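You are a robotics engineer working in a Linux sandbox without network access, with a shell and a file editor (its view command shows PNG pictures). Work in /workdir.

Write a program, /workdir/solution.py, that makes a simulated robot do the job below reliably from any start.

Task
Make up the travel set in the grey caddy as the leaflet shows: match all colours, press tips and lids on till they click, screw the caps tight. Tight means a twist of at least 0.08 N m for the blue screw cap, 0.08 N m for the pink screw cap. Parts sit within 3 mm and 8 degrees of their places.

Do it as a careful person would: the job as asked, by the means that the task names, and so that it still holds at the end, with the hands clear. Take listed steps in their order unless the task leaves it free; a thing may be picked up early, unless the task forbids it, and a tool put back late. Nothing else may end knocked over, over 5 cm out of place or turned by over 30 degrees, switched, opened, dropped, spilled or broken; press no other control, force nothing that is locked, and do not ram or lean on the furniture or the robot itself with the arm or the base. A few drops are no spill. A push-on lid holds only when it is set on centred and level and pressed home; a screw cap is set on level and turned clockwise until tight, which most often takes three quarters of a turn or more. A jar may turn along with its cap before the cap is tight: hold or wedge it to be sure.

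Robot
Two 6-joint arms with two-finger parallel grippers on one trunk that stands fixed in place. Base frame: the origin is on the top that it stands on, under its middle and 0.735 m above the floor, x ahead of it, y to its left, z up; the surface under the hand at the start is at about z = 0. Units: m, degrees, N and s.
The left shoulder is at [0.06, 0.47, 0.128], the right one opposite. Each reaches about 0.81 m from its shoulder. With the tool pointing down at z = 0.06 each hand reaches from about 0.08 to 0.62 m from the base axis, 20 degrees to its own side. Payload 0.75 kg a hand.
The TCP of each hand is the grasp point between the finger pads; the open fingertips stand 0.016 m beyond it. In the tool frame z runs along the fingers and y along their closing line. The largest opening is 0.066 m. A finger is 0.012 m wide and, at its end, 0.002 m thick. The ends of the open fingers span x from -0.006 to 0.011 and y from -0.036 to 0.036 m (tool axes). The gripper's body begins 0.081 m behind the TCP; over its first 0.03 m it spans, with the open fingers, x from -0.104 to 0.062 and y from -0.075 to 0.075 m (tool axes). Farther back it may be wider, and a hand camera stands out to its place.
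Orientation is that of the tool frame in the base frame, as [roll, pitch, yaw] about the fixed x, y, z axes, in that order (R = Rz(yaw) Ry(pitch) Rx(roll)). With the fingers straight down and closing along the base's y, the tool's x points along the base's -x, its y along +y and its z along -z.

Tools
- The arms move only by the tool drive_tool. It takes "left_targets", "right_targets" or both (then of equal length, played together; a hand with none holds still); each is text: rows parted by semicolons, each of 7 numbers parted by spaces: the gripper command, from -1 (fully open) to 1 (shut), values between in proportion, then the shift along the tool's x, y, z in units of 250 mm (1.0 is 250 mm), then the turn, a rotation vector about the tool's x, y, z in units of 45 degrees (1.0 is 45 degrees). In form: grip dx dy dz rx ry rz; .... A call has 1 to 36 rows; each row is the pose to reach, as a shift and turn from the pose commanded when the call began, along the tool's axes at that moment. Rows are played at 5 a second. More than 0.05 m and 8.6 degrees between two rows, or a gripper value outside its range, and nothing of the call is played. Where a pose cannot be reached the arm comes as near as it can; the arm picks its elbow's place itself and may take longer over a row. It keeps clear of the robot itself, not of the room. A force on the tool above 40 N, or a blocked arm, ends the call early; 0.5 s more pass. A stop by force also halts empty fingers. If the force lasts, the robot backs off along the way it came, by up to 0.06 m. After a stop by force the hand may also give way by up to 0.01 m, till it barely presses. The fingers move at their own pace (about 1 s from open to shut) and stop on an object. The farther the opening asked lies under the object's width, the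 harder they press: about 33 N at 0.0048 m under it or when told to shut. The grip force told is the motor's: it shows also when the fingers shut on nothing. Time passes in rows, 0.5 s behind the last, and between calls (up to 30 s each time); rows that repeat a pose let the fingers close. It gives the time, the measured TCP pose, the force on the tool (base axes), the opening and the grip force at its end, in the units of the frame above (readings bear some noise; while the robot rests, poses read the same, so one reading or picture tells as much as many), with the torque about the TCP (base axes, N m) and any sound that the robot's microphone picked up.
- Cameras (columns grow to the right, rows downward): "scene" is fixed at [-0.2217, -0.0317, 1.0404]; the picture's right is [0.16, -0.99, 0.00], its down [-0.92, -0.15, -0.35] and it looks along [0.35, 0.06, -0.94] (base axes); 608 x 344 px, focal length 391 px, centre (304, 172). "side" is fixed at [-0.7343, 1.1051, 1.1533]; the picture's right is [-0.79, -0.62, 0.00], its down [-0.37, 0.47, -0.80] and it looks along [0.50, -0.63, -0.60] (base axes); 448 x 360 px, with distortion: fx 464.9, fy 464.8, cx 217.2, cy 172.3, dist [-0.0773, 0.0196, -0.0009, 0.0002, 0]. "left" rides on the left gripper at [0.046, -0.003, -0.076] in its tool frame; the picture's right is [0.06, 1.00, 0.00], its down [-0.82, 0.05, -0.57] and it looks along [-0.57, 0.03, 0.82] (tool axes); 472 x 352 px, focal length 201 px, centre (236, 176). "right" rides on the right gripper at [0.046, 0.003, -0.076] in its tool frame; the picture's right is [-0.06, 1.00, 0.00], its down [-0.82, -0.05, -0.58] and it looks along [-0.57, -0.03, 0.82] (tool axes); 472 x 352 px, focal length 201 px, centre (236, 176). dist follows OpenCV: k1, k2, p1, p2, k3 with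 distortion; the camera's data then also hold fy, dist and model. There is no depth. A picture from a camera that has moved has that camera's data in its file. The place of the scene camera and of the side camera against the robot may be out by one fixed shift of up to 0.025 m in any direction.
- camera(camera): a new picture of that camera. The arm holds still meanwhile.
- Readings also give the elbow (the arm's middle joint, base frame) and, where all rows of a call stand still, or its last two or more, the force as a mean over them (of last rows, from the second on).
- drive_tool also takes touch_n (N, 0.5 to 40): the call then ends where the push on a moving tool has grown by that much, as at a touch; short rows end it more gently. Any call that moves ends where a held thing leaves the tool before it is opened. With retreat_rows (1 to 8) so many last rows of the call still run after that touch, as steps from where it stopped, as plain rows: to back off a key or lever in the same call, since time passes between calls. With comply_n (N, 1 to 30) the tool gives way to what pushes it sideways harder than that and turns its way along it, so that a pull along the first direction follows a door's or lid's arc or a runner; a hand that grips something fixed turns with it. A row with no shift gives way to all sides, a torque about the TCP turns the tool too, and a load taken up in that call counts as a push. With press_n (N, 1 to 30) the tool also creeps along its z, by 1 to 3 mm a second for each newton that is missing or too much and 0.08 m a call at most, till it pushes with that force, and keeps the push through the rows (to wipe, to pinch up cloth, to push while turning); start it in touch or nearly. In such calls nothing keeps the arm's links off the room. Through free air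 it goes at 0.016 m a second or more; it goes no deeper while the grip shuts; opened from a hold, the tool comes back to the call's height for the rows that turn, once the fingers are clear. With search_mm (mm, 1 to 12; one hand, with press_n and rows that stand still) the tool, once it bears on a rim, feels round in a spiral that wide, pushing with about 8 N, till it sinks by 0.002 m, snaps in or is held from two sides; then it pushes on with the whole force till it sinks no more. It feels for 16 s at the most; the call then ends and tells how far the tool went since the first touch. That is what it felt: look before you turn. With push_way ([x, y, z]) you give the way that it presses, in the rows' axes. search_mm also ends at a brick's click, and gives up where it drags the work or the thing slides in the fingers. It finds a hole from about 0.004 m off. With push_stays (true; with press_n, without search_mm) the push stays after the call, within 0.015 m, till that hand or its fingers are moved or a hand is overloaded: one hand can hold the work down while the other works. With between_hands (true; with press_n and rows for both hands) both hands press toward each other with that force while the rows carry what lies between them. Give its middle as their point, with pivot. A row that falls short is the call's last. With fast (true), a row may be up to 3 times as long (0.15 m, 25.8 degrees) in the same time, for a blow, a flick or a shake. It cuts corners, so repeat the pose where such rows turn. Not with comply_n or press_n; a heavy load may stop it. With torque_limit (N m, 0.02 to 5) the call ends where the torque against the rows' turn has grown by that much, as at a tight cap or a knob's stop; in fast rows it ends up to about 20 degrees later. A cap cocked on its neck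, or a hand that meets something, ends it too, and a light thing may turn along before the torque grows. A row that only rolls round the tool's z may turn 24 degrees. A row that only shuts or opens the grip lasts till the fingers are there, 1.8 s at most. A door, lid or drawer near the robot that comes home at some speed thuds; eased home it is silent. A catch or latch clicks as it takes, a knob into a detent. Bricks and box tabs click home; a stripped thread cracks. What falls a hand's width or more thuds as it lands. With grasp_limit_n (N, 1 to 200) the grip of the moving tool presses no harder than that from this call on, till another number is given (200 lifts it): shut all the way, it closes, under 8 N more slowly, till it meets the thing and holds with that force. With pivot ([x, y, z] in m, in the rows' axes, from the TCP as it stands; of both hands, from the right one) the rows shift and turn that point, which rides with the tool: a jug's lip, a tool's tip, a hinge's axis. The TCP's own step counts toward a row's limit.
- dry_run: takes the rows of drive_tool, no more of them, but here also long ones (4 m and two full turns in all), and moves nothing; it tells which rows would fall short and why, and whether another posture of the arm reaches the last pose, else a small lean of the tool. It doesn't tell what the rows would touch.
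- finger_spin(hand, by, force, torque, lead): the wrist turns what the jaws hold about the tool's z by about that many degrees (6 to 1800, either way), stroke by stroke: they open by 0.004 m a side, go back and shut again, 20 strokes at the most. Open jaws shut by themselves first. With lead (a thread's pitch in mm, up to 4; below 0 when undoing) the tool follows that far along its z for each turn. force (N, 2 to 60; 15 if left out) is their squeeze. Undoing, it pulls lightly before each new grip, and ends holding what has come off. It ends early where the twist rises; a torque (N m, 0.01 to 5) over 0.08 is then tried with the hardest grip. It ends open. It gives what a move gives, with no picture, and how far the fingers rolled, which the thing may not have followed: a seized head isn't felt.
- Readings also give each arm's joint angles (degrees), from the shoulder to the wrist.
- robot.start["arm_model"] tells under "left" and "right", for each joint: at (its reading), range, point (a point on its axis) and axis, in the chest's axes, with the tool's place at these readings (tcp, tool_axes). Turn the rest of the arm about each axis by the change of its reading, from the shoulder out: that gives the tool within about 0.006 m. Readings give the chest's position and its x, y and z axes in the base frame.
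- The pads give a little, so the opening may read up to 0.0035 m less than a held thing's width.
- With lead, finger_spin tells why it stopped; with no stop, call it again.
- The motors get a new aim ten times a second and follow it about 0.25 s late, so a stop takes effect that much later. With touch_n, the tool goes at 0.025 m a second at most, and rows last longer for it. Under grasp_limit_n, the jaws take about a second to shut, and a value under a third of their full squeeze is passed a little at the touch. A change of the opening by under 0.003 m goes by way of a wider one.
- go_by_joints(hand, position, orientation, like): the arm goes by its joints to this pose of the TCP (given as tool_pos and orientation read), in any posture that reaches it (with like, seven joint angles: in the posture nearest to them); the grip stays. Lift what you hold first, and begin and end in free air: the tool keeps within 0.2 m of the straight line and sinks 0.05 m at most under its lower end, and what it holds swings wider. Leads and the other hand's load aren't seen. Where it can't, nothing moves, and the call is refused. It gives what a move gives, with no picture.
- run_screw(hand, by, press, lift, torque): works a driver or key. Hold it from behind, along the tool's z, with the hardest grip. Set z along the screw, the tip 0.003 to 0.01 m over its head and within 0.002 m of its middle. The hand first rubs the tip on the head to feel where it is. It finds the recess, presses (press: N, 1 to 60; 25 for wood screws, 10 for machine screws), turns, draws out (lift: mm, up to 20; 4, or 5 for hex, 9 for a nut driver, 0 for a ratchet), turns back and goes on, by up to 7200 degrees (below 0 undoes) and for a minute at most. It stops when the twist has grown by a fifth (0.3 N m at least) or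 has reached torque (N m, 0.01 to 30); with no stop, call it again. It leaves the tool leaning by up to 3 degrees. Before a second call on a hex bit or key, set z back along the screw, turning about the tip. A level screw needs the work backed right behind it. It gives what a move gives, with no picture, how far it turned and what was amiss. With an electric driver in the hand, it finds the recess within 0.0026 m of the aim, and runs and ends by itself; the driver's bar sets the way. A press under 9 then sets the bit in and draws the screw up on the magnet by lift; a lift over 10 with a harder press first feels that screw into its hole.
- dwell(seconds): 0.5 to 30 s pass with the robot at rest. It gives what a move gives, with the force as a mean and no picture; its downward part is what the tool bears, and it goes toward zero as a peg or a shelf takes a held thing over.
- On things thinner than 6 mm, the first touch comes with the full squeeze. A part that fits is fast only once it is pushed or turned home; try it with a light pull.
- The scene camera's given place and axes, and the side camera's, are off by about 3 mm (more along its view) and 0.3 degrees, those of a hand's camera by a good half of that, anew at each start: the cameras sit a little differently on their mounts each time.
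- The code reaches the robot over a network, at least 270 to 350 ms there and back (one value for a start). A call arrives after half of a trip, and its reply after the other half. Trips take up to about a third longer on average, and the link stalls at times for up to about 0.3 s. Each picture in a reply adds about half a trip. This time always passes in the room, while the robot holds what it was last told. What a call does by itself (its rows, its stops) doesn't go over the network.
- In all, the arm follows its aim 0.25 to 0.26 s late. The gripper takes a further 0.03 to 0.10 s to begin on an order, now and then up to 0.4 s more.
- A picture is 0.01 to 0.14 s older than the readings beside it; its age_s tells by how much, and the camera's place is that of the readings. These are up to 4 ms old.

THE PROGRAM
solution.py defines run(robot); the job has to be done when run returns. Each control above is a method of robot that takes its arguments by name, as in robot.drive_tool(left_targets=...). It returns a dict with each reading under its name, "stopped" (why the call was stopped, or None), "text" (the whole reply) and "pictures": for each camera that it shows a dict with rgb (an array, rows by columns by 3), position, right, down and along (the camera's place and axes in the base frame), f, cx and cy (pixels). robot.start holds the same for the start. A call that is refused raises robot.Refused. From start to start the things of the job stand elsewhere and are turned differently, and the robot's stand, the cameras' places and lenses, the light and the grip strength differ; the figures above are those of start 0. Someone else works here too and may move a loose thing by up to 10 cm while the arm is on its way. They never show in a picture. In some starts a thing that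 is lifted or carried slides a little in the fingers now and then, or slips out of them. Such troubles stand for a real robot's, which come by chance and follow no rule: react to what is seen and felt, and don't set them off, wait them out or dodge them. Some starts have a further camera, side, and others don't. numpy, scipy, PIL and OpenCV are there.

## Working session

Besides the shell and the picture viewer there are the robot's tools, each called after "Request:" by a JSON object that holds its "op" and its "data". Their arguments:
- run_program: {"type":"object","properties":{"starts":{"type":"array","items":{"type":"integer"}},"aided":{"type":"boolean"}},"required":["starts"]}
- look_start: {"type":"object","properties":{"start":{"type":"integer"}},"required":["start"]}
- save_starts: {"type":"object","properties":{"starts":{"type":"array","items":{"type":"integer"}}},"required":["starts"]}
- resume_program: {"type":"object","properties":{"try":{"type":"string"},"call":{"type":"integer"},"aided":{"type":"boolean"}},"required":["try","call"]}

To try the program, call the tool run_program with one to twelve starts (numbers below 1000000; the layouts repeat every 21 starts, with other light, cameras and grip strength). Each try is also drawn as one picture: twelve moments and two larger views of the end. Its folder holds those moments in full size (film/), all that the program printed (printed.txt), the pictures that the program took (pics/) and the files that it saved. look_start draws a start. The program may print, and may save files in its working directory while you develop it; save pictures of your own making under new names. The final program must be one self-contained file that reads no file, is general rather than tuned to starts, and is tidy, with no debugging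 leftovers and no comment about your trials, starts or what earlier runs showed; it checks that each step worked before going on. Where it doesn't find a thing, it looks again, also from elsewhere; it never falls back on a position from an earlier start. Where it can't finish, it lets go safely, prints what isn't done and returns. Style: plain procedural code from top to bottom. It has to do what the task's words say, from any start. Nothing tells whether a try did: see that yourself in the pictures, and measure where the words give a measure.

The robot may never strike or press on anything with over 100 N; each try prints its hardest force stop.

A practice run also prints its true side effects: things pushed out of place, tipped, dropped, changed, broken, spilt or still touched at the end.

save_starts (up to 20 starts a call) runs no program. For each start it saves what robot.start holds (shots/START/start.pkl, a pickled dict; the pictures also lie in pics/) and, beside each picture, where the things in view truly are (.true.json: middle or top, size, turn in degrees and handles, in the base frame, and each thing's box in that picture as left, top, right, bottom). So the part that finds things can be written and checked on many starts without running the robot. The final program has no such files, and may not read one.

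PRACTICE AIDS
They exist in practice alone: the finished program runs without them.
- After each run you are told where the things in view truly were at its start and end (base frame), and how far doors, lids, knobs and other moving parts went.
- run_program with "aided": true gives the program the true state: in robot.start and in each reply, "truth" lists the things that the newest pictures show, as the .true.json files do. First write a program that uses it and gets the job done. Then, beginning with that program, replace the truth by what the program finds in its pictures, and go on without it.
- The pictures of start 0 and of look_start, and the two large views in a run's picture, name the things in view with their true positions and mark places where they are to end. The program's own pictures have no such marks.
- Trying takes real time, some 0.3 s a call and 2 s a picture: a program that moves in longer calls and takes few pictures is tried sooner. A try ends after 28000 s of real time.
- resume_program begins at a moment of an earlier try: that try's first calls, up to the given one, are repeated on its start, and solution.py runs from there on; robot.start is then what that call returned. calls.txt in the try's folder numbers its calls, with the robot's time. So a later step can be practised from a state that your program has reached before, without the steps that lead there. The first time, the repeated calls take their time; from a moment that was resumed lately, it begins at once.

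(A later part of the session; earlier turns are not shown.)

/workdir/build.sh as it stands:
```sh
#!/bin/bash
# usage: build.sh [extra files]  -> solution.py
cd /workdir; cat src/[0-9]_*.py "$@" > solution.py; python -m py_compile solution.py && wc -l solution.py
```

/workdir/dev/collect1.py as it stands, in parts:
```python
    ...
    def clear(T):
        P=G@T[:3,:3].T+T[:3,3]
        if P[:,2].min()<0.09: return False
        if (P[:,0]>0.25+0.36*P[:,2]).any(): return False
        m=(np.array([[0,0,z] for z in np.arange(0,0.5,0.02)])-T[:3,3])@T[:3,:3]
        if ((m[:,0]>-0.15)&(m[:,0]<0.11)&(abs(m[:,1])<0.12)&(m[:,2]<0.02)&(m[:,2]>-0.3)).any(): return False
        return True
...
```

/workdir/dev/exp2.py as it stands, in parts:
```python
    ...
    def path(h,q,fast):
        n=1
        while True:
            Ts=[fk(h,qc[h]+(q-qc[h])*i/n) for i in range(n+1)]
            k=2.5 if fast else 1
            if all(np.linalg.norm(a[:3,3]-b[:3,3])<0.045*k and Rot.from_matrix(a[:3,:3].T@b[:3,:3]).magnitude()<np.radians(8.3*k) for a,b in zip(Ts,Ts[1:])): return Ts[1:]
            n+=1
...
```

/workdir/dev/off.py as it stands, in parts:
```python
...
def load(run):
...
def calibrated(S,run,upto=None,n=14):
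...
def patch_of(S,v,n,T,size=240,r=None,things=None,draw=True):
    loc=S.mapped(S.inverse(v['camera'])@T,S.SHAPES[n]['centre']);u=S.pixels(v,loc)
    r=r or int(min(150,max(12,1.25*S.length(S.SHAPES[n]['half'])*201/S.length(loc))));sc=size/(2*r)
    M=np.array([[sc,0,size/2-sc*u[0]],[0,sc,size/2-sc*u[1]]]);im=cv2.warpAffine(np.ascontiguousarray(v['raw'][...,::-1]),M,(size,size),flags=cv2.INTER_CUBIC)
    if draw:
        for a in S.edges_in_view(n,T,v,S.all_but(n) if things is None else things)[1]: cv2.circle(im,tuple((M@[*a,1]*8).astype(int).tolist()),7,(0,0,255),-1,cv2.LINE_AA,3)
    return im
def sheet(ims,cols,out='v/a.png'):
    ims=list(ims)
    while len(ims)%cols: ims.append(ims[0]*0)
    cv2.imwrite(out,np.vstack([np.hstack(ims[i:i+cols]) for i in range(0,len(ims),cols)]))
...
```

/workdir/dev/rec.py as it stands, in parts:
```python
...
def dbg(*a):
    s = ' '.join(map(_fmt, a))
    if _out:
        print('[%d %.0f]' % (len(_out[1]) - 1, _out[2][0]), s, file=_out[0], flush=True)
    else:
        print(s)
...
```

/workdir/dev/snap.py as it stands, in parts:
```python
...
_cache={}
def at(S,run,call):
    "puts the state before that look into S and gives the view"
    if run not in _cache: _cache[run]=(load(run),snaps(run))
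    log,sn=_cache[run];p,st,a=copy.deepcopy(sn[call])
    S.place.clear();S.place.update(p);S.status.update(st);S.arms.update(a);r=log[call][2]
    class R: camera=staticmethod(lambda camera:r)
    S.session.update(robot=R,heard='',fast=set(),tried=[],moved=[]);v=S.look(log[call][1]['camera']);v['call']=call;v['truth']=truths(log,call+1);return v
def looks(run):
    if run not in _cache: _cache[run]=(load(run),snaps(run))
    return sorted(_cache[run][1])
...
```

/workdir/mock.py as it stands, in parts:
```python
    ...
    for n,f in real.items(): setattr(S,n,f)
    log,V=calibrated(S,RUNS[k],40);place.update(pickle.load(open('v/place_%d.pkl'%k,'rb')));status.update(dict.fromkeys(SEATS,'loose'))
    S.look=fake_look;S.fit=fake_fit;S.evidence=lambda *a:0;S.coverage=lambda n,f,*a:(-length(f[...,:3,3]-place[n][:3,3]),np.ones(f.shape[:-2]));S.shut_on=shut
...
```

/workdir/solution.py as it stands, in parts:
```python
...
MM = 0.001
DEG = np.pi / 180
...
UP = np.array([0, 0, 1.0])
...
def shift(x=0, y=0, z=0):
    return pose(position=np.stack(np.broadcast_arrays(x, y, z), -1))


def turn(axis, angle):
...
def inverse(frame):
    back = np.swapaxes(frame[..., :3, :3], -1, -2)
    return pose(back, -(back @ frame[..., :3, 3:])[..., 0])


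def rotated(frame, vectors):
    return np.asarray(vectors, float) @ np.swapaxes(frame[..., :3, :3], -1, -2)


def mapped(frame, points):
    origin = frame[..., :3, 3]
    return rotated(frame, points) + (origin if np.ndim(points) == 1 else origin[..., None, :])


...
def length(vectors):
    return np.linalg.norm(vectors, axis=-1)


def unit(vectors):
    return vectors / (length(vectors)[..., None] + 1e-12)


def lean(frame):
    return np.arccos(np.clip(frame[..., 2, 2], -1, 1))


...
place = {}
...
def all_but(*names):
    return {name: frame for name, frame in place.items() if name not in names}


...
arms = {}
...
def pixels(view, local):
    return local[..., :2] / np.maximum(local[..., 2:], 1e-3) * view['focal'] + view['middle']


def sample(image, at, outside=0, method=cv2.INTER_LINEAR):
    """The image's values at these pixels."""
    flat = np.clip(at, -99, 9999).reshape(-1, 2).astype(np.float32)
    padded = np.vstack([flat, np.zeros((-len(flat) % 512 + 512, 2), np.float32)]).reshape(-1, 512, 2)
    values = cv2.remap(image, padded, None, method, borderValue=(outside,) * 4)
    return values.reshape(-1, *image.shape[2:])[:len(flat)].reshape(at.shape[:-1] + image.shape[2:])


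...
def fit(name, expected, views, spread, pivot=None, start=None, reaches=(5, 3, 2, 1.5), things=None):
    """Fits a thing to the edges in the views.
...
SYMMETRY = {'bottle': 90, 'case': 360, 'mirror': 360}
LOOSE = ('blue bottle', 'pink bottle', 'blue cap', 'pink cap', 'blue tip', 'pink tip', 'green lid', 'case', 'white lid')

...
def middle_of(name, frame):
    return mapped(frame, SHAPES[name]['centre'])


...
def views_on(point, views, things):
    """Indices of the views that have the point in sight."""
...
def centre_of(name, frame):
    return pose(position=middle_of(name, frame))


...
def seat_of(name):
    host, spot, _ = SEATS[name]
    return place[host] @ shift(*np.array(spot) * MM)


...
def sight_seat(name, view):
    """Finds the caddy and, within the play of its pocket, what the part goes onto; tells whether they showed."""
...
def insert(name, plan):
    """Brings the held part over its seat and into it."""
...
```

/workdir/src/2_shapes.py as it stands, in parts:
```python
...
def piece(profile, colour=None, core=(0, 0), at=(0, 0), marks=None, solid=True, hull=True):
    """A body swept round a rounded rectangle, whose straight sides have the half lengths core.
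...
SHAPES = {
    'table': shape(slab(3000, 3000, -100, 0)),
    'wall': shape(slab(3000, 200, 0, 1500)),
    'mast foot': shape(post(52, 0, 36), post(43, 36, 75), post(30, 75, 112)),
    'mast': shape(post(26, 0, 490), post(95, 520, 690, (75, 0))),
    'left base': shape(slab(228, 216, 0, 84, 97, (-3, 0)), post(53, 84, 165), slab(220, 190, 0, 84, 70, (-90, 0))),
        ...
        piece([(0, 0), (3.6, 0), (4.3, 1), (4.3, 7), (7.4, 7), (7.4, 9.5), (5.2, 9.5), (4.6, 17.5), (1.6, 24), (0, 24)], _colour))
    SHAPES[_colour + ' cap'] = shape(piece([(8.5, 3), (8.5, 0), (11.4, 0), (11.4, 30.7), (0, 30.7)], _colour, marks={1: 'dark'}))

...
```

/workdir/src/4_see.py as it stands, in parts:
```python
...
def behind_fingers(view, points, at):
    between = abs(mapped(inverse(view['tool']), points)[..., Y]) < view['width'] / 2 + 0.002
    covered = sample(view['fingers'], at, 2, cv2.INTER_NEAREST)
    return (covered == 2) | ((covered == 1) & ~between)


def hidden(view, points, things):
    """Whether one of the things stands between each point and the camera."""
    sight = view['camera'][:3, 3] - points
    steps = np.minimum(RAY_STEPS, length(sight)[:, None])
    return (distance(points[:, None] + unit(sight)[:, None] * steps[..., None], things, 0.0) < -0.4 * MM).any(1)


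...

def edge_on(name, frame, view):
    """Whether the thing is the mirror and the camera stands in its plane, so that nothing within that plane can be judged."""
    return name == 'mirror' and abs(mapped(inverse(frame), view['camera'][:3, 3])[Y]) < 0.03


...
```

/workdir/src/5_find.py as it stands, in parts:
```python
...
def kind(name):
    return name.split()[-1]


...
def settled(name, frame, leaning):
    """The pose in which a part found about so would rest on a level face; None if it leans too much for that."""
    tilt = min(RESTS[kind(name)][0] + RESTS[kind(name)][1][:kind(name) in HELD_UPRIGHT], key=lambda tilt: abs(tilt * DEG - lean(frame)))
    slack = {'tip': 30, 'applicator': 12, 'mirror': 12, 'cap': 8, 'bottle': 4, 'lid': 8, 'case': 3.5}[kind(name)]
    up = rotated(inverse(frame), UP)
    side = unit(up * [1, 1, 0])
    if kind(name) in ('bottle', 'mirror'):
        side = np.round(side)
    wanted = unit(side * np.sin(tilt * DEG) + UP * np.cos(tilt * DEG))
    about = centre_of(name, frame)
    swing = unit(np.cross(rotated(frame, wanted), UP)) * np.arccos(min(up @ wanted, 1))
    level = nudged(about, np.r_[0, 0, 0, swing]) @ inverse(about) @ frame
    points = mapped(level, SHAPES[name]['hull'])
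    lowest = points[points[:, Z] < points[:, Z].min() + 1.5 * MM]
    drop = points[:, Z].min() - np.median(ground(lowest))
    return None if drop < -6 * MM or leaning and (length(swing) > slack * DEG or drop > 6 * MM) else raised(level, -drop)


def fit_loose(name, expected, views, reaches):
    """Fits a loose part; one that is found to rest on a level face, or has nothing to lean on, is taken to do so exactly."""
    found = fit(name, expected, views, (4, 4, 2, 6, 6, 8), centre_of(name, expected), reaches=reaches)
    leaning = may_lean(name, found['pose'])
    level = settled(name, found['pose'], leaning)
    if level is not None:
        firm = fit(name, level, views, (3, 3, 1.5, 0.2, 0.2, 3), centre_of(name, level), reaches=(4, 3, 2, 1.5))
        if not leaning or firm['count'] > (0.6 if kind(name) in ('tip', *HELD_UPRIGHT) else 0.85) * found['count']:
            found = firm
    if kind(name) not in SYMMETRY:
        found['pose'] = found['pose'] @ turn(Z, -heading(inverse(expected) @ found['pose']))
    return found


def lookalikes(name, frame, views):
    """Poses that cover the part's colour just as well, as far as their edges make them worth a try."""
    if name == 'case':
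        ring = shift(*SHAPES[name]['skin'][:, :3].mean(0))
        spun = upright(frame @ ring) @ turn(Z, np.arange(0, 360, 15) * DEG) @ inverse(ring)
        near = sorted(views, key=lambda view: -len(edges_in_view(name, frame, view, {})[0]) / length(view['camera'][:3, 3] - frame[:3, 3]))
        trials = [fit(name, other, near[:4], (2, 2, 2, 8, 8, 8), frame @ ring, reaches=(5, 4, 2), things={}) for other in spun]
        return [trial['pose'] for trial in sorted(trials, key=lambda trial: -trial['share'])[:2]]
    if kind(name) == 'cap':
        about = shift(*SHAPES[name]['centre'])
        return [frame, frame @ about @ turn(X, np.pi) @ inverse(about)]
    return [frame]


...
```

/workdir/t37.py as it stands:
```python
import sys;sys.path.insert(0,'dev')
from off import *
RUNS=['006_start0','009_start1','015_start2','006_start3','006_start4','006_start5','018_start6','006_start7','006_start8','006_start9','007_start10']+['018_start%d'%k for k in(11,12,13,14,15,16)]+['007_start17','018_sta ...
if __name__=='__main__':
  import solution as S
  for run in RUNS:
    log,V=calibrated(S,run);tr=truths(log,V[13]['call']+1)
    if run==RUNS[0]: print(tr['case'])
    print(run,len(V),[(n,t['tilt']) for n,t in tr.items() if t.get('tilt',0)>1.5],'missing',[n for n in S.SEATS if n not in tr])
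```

```bash
cd /workdir && cat > t64.py <<'E'
from t37 import *
import solution as S
from solution import *
S.dbg=lambda *a:0
ims=[]
for k in (5,7,10,15,19):
    log,V=calibrated(S,RUNS[k],40);V=V[:14];place.update(pickle.load(open('v/place_%d.pkl'%k,'rb')))
    for n in('blue cap','pink cap'):
        if lean(place[n])<0.5: continue
        p=middle_of(n,place[n]);some=views_on(p,V,all_but(n,'table'));some=sorted(some,key=lambda i:length(V[i]['camera'][:3,3]-p))[:9]
        row=[]
        for i in some:
            im=patch_of(S,V[i],n,place[n],150,draw=0);c=unit(V[i]['camera'][:3,3]-p)@place[n][:3,Z]
            cv2.putText(im,'%d %.2f'%(k,-c),(2,12),0,0.45,(0,255,255),1);row.append(im)
        ims+=row+[row[0]*0]*(9-len(row))
sheet(ims,9)
E
python t64.py
```

```text
(no output)
```

View /workdir/v/a.png

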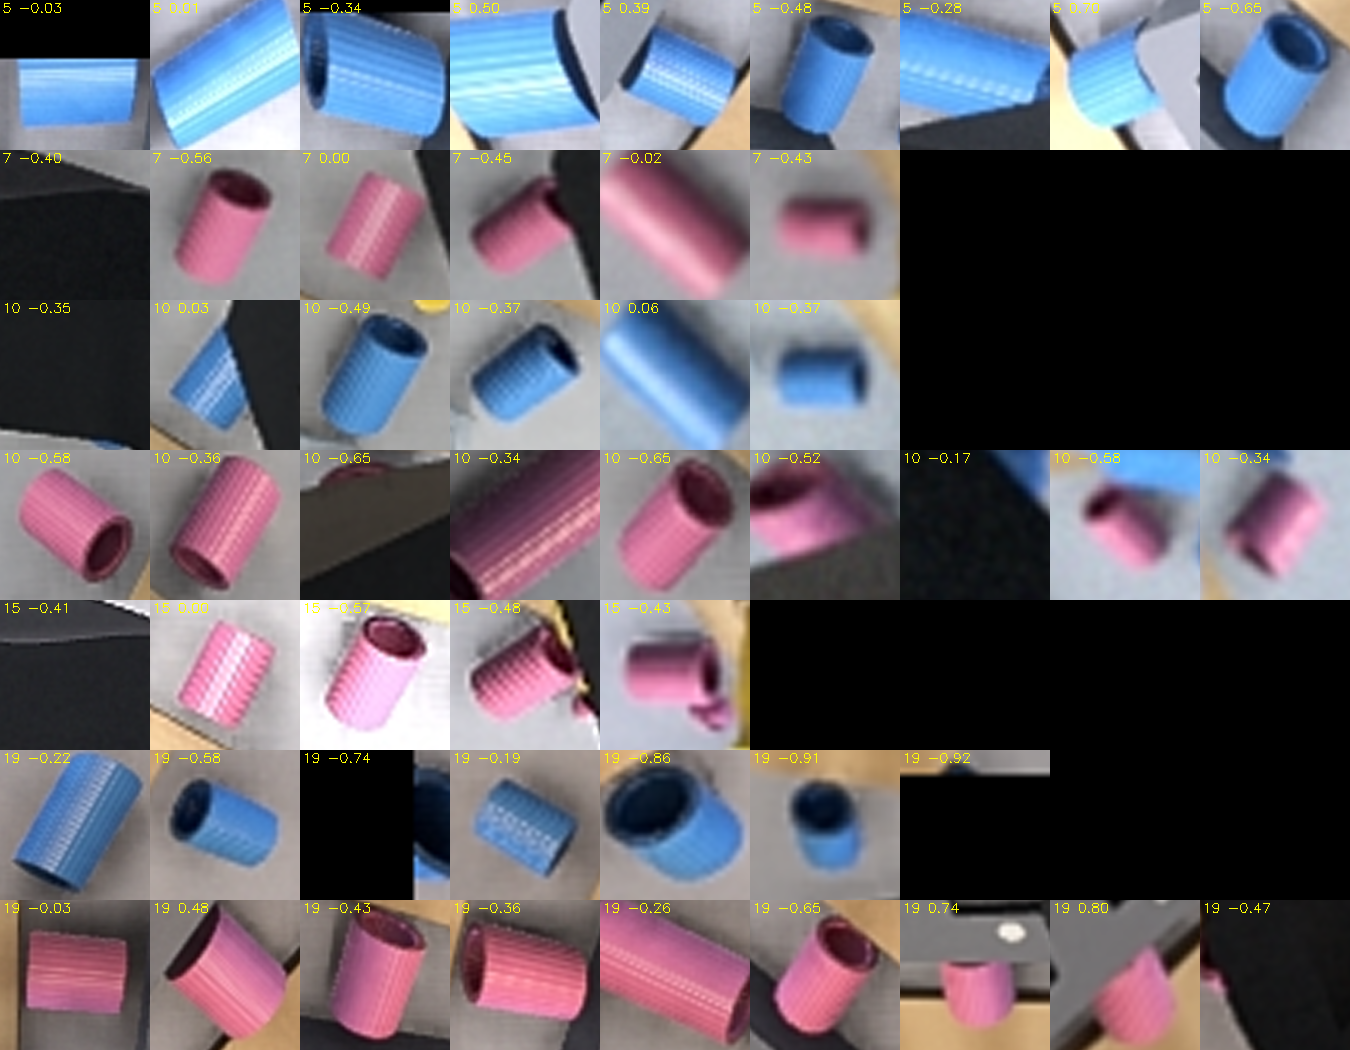

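```bash
cd /workdir && cat > t65.py <<'E'
import sys,re;sys.path.insert(0,'dev')
from snap import *
import solution as S
from solution import *
S.dbg=lambda *a:0
ims=[];run='020_start5';n='blue cap'
for c in [c for c in looks(run) if c in range(289,296) or c in range(337,347) or c in range(495,503) or c in range(579,587) or c in range(650,658)]:
    v=at(S,run,c);T=fit(n,place[n],[v],(1,1,1,2,2,2),centre_of(n,place[n]))['pose']
    cs=unit(v['camera'][:3,3]-middle_of(n,T))@T[:3,Z]
    if abs(cs)<0.3: continue
    z=30.7 if cs>0 else 0;a=np.linspace(0,2*np.pi,36,endpoint=False);prof=[]
    for r in np.arange(4,13,0.75):
        P=mapped(T,np.c_[r*np.cos(a),r*np.sin(a),z+0*a]*MM);prof.append(np.median(sample(v['rgb'],pixels(v,mapped(inverse(v['camera']),P))).max(1)))
    print(c,'%.2f'%cs,np.array(prof).astype(int))
    im=patch_of(S,v,n,T,220,draw=0);cv2.putText(im,'%d %.2f'%(c,cs),(2,12),0,0.45,(0,255,255),1);ims.append(im)
print(np.arange(4,13,0.75));sheet(ims,6)
E
python t65.py
```

```text
289 0.46 [109 110 114 114 118 129 144 151 143 135 142 146]
291 0.64 [ 89  86  84  84  87  93 108 111 110 107 116 122]
293 0.70 [ 64  62  61  58  60  67  91 103  92  92  90  86]
295 0.73 [59 62 58 59 60 67 84 93 88 88 69 62]
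337 0.31 [ 73  78  85  89  97 114 136 151 157 162 176 185]
339 0.44 [ 60  60  58  60  76  92 110 129 146 143 164 185]
341 0.38 [ 31  31  34  43  57  68  94 117 118 116 130 148]
343 0.32 [ 49  56  60  62  66  71  83 108 112 114 112 116]
346 0.33 [ 44  52  65  74  86  96 114 128 128 127 133 135]
495 0.90 [ 44  48  51  55  58  72  97 115 128 121 144 180]
497 0.92 [ 46  47  50  52  55  70  81  94 105 100 138 180]
499 0.94 [ 42  44  48  50  54  64  74  84  90  87 123 172]
502 0.94 [ 39  41  44  46  50  61  89  97 105 100 148 183]
579 0.67 [ 57  56  57  59  60  81 105 116 130 129 136 155]
581 0.71 [ 41  42  43  44  44  56  76  95 108 105 114 126]
583 0.76 [ 47  46  48  49  55  67  75 107 117 114 101  93]
586 0.76 [ 43  44  46  49  55  75 100 118 124 120 125 128]
651 0.69 [115 115 113 114 114 113 113 113 115 113 118 112]
654 0.73 [112 114 113 112 112 112 112 114 119 122  76  68]
657 0.73 [139 139 139 139 140 139 137 136 135 129 127 160]
[ 4.    4.75  5.5   6.25  7.    7.75  8.5   9.25 10.   10.75 11.5  12.25]
```

View /workdir/v/a.png

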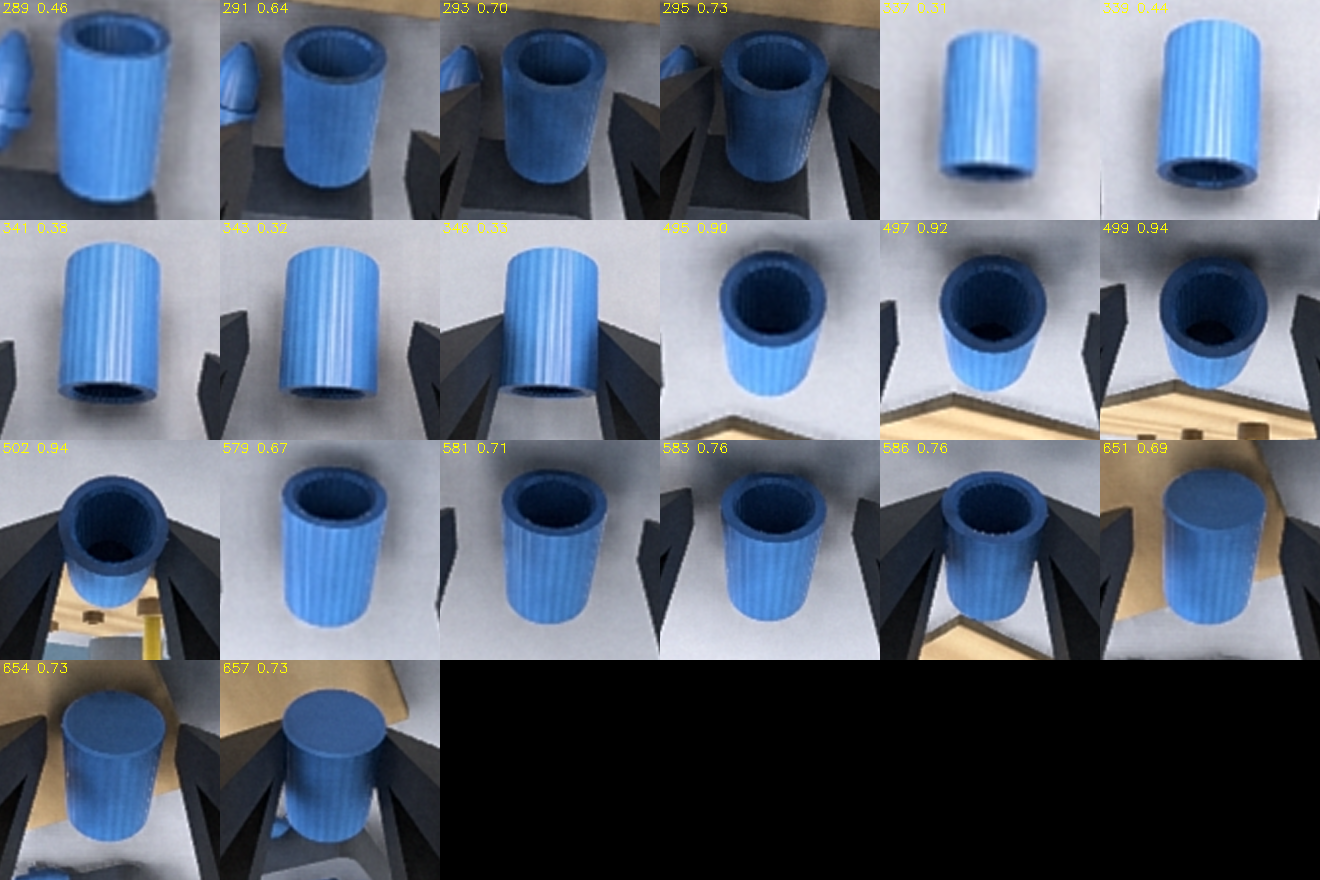

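```bash
cd /workdir && cp -r src /tmp/src_bak4 && python - <<'E'
s=open('src/4_see.py').read()
s=s.replace('''def edge_on(name, frame, view):''','''def hollowness(view, face, bore, rim, things):
    """Above zero where a round face, which looks along its z, shows a dark bore within its rim; the clearer, the farther from zero."""
    sight = mapped(inverse(face), view['camera'][:3, 3])
    ring = rotated(turn(Z, np.arange(0, 360, 15) * DEG), [MM, 0, 0])
    brightness = []
    for radius in (0.55 * bore, (bore + rim) / 2):
        points = mapped(face, ring * radius + 0.5 * MM * UP)
        at = pixels(view, mapped(inverse(view['camera']), points))
        shown = ~behind_fingers(view, points, at) & ~hidden(view, points, things)
        if shown.mean() < 0.6 or unit(sight)[Z] < 0.3:
            return 0
        brightness.append(np.median(sample(view['rgb'], at[shown]).max(1)) + 1)
    dbg('    hollow', brightness[0] / brightness[1], unit(sight)[Z], length(sight) / MM)
    return np.clip((0.86 - brightness[0] / brightness[1]) / 0.12, -1, 1) * unit(sight)[Z] * (0.1 / length(sight)) ** 2


def edge_on(name, frame, view):''')
open('src/4_see.py','w').write(s)
s=open('src/2_shapes.py').read()
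s=s.replace("piece([(8.5, 3), (8.5, 0), (11.4, 0)","piece([(8.1, 3), (8.1, 0), (11.4, 0)")
open('src/2_shapes.py','w').write(s)
s=open('src/5_find.py').read()
s=s.replace('''def fit_loose(name, expected, views, reaches):''','''def turned_over(name, frame):
    about = shift(*SHAPES[name]['centre'])
    return frame @ about @ turn(X, np.pi) @ inverse(about)


def wrong_way_round(name, frame, views):
    """Whether the views show a cap's bore at the other end."""
    ends = [end @ turn(X, np.pi) for end in (frame, turned_over(name, frame))]
    here, there = (sum(hollowness(view, end, 8.1, 11.4, all_but(name)) for view in views) for end in ends)
    return there > here


def fit_loose(name, expected, views, reaches):''')
s=s.replace('''reaches=reaches)
    leaning = may_lean''','''reaches=reaches)
    if kind(name) == 'cap' and wrong_way_round(name, found['pose'], views):
        expected = turned_over(name, expected)
        found = fit(name, expected, views, (4, 4, 2, 6, 6, 8), centre_of(name, expected), turned_over(name, found['pose']))
    leaning = may_lean''')
s=s.replace('''    if kind(name) == 'cap':
        about = shift(*SHAPES[name]['centre'])
        return [frame, frame @ about @ turn(X, np.pi) @ inverse(about)]
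    return [frame]''','''    return [frame]''')
s=s.replace("'cap': 8, 'bottle': 4, 'lid': 8,","'cap': 11, 'bottle': 4, 'lid': 13,")
open('src/5_find.py','w').write(s)
E
./build.sh dev/rec.py dev/aid.py; cat > t66.py <<'E'
import sys,re;sys.path.insert(0,'dev')
from snap import *
import solution as S
from solution import *
L=[];S.dbg=lambda *a:L.append(a)
# neck test in all looks near the caddy with a bottle seated and no cap on
res={0:[],1:[]}
for run in sys.argv[1:]:
    for c in looks(run)[14:]:
        import snap;st=snap._cache[run][1][c][1]
        for col in('blue','pink'):
            n=col+' tip'
            if st[col+' bottle']!='done' or st[col+' cap'] in('done','started'): continue
            v=at(S,run,c)
            if length(v['camera'][:3,3]-seat_of(n)[:3,3])>0.24 or arms[v['hand']]['part']: continue
            t=v['truth'][n]
            if t.get('tilt',0)>10 and t['centre'][2]>0.06: continue
            if not sight_seat(n,v): continue
            L.clear();h=hollowness(v,seat_of(n)@shift(z=7*MM),4.6,7.8,all_but(n,col+' bottle'))
            if L: res[int(t['centre'][2]>0.07)].append((round(float(L[-1][1]),2),round(float(L[-1][2]),2),int(L[-1][3]),run[-1]+':%d'%c))
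for k in res:
    r=sorted(res[k]);print('tip in' if k else 'bare',len(r));print(r[:7]);print(r[-7:])
E
export OMP_NUM_THREADS=1 OPENBLAS_NUM_THREADS=1; (python t66.py 020_start1 020_start2 019_start0 019_start3 > /tmp/a1.txt 2>&1 & python t66.py 020_start5 020_start6 019_start2 > /tmp/a2.txt 2>&1; wait); cat /tmp/a1.txt /tmp/a2.txt
```

```text
2204 solution.py
bare 69
[(0.23, 0.9, 112, '2:172'), (0.27, 0.75, 149, '2:551'), (0.27, 0.83, 108, '2:424'), (0.27, 0.92, 125, '2:169'), (0.28, 0.53, 131, '2:110'), (0.28, 0.92, 126, '2:535'), (0.3, 0.71, 126, '2:553')]
[(0.73, 1.0, 139, '2:564'), (0.75, 1.0, 101, '2:277'), (0.76, 0.99, 197, '1:565'), (0.77, 1.0, 140, '2:273'), (0.77, 1.0, 141, '2:271'), (0.79, 1.0, 118, '2:275'), (0.85, 1.0, 142, '2:566')]
tip in 75
[(0.67, 0.87, 172, '3:191'), (0.76, 0.81, 124, '1:289'), (0.78, 0.79, 168, '3:251'), (0.81, 0.83, 166, '2:183'), (0.82, 0.82, 219, '2:193'), (0.83, 0.8, 166, '0:162'), (0.83, 0.83, 165, '2:181')]
[(1.08, 0.67, 167, '1:189'), (1.08, 0.91, 155, '2:145'), (1.09, 0.45, 150, '0:166'), (1.09, 0.57, 229, '1:220'), (1.1, 0.93, 153, '1:138'), (1.11, 0.95, 140, '0:137'), (1.13, 0.98, 188, '1:207')]
bare 72
[(0.17, 0.7, 139, '6:356'), (0.17, 0.75, 149, '6:354'), (0.18, 0.81, 167, '6:352'), (0.19, 0.8, 167, '6:350'), (0.23, 0.93, 119, '6:624'), (0.24, 0.91, 104, '6:626'), (0.24, 0.93, 117, '6:265')]
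[(0.67, 0.46, 227, '5:647'), (0.7, 0.99, 194, '6:639'), (0.72, 0.41, 234, '5:287'), (0.75, 0.32, 139, '5:291'), (0.9, 0.99, 147, '2:132'), (1.03, 0.31, 215, '6:587'), (1.21, 0.34, 131, '2:138')]
tip in 42
[(0.74, 0.95, 150, '5:159'), (0.79, 0.8, 174, '5:433'), (0.79, 1.0, 143, '2:192'), (0.8, 1.0, 141, '2:190'), (0.83, 0.71, 140, '5:440'), (0.86, 0.98, 148, '2:132'), (0.86, 1.0, 102, '2:196')]
[(1.04, 0.97, 139, '6:294'), (1.05, 0.98, 140, '6:241'), (1.07, 0.96, 116, '6:296'), (1.08, 0.94, 101, '6:298'), (1.08, 1.0, 142, '5:167'), (1.22, 1.0, 114, '5:169'), (1.32, 0.99, 98, '5:173')]
```

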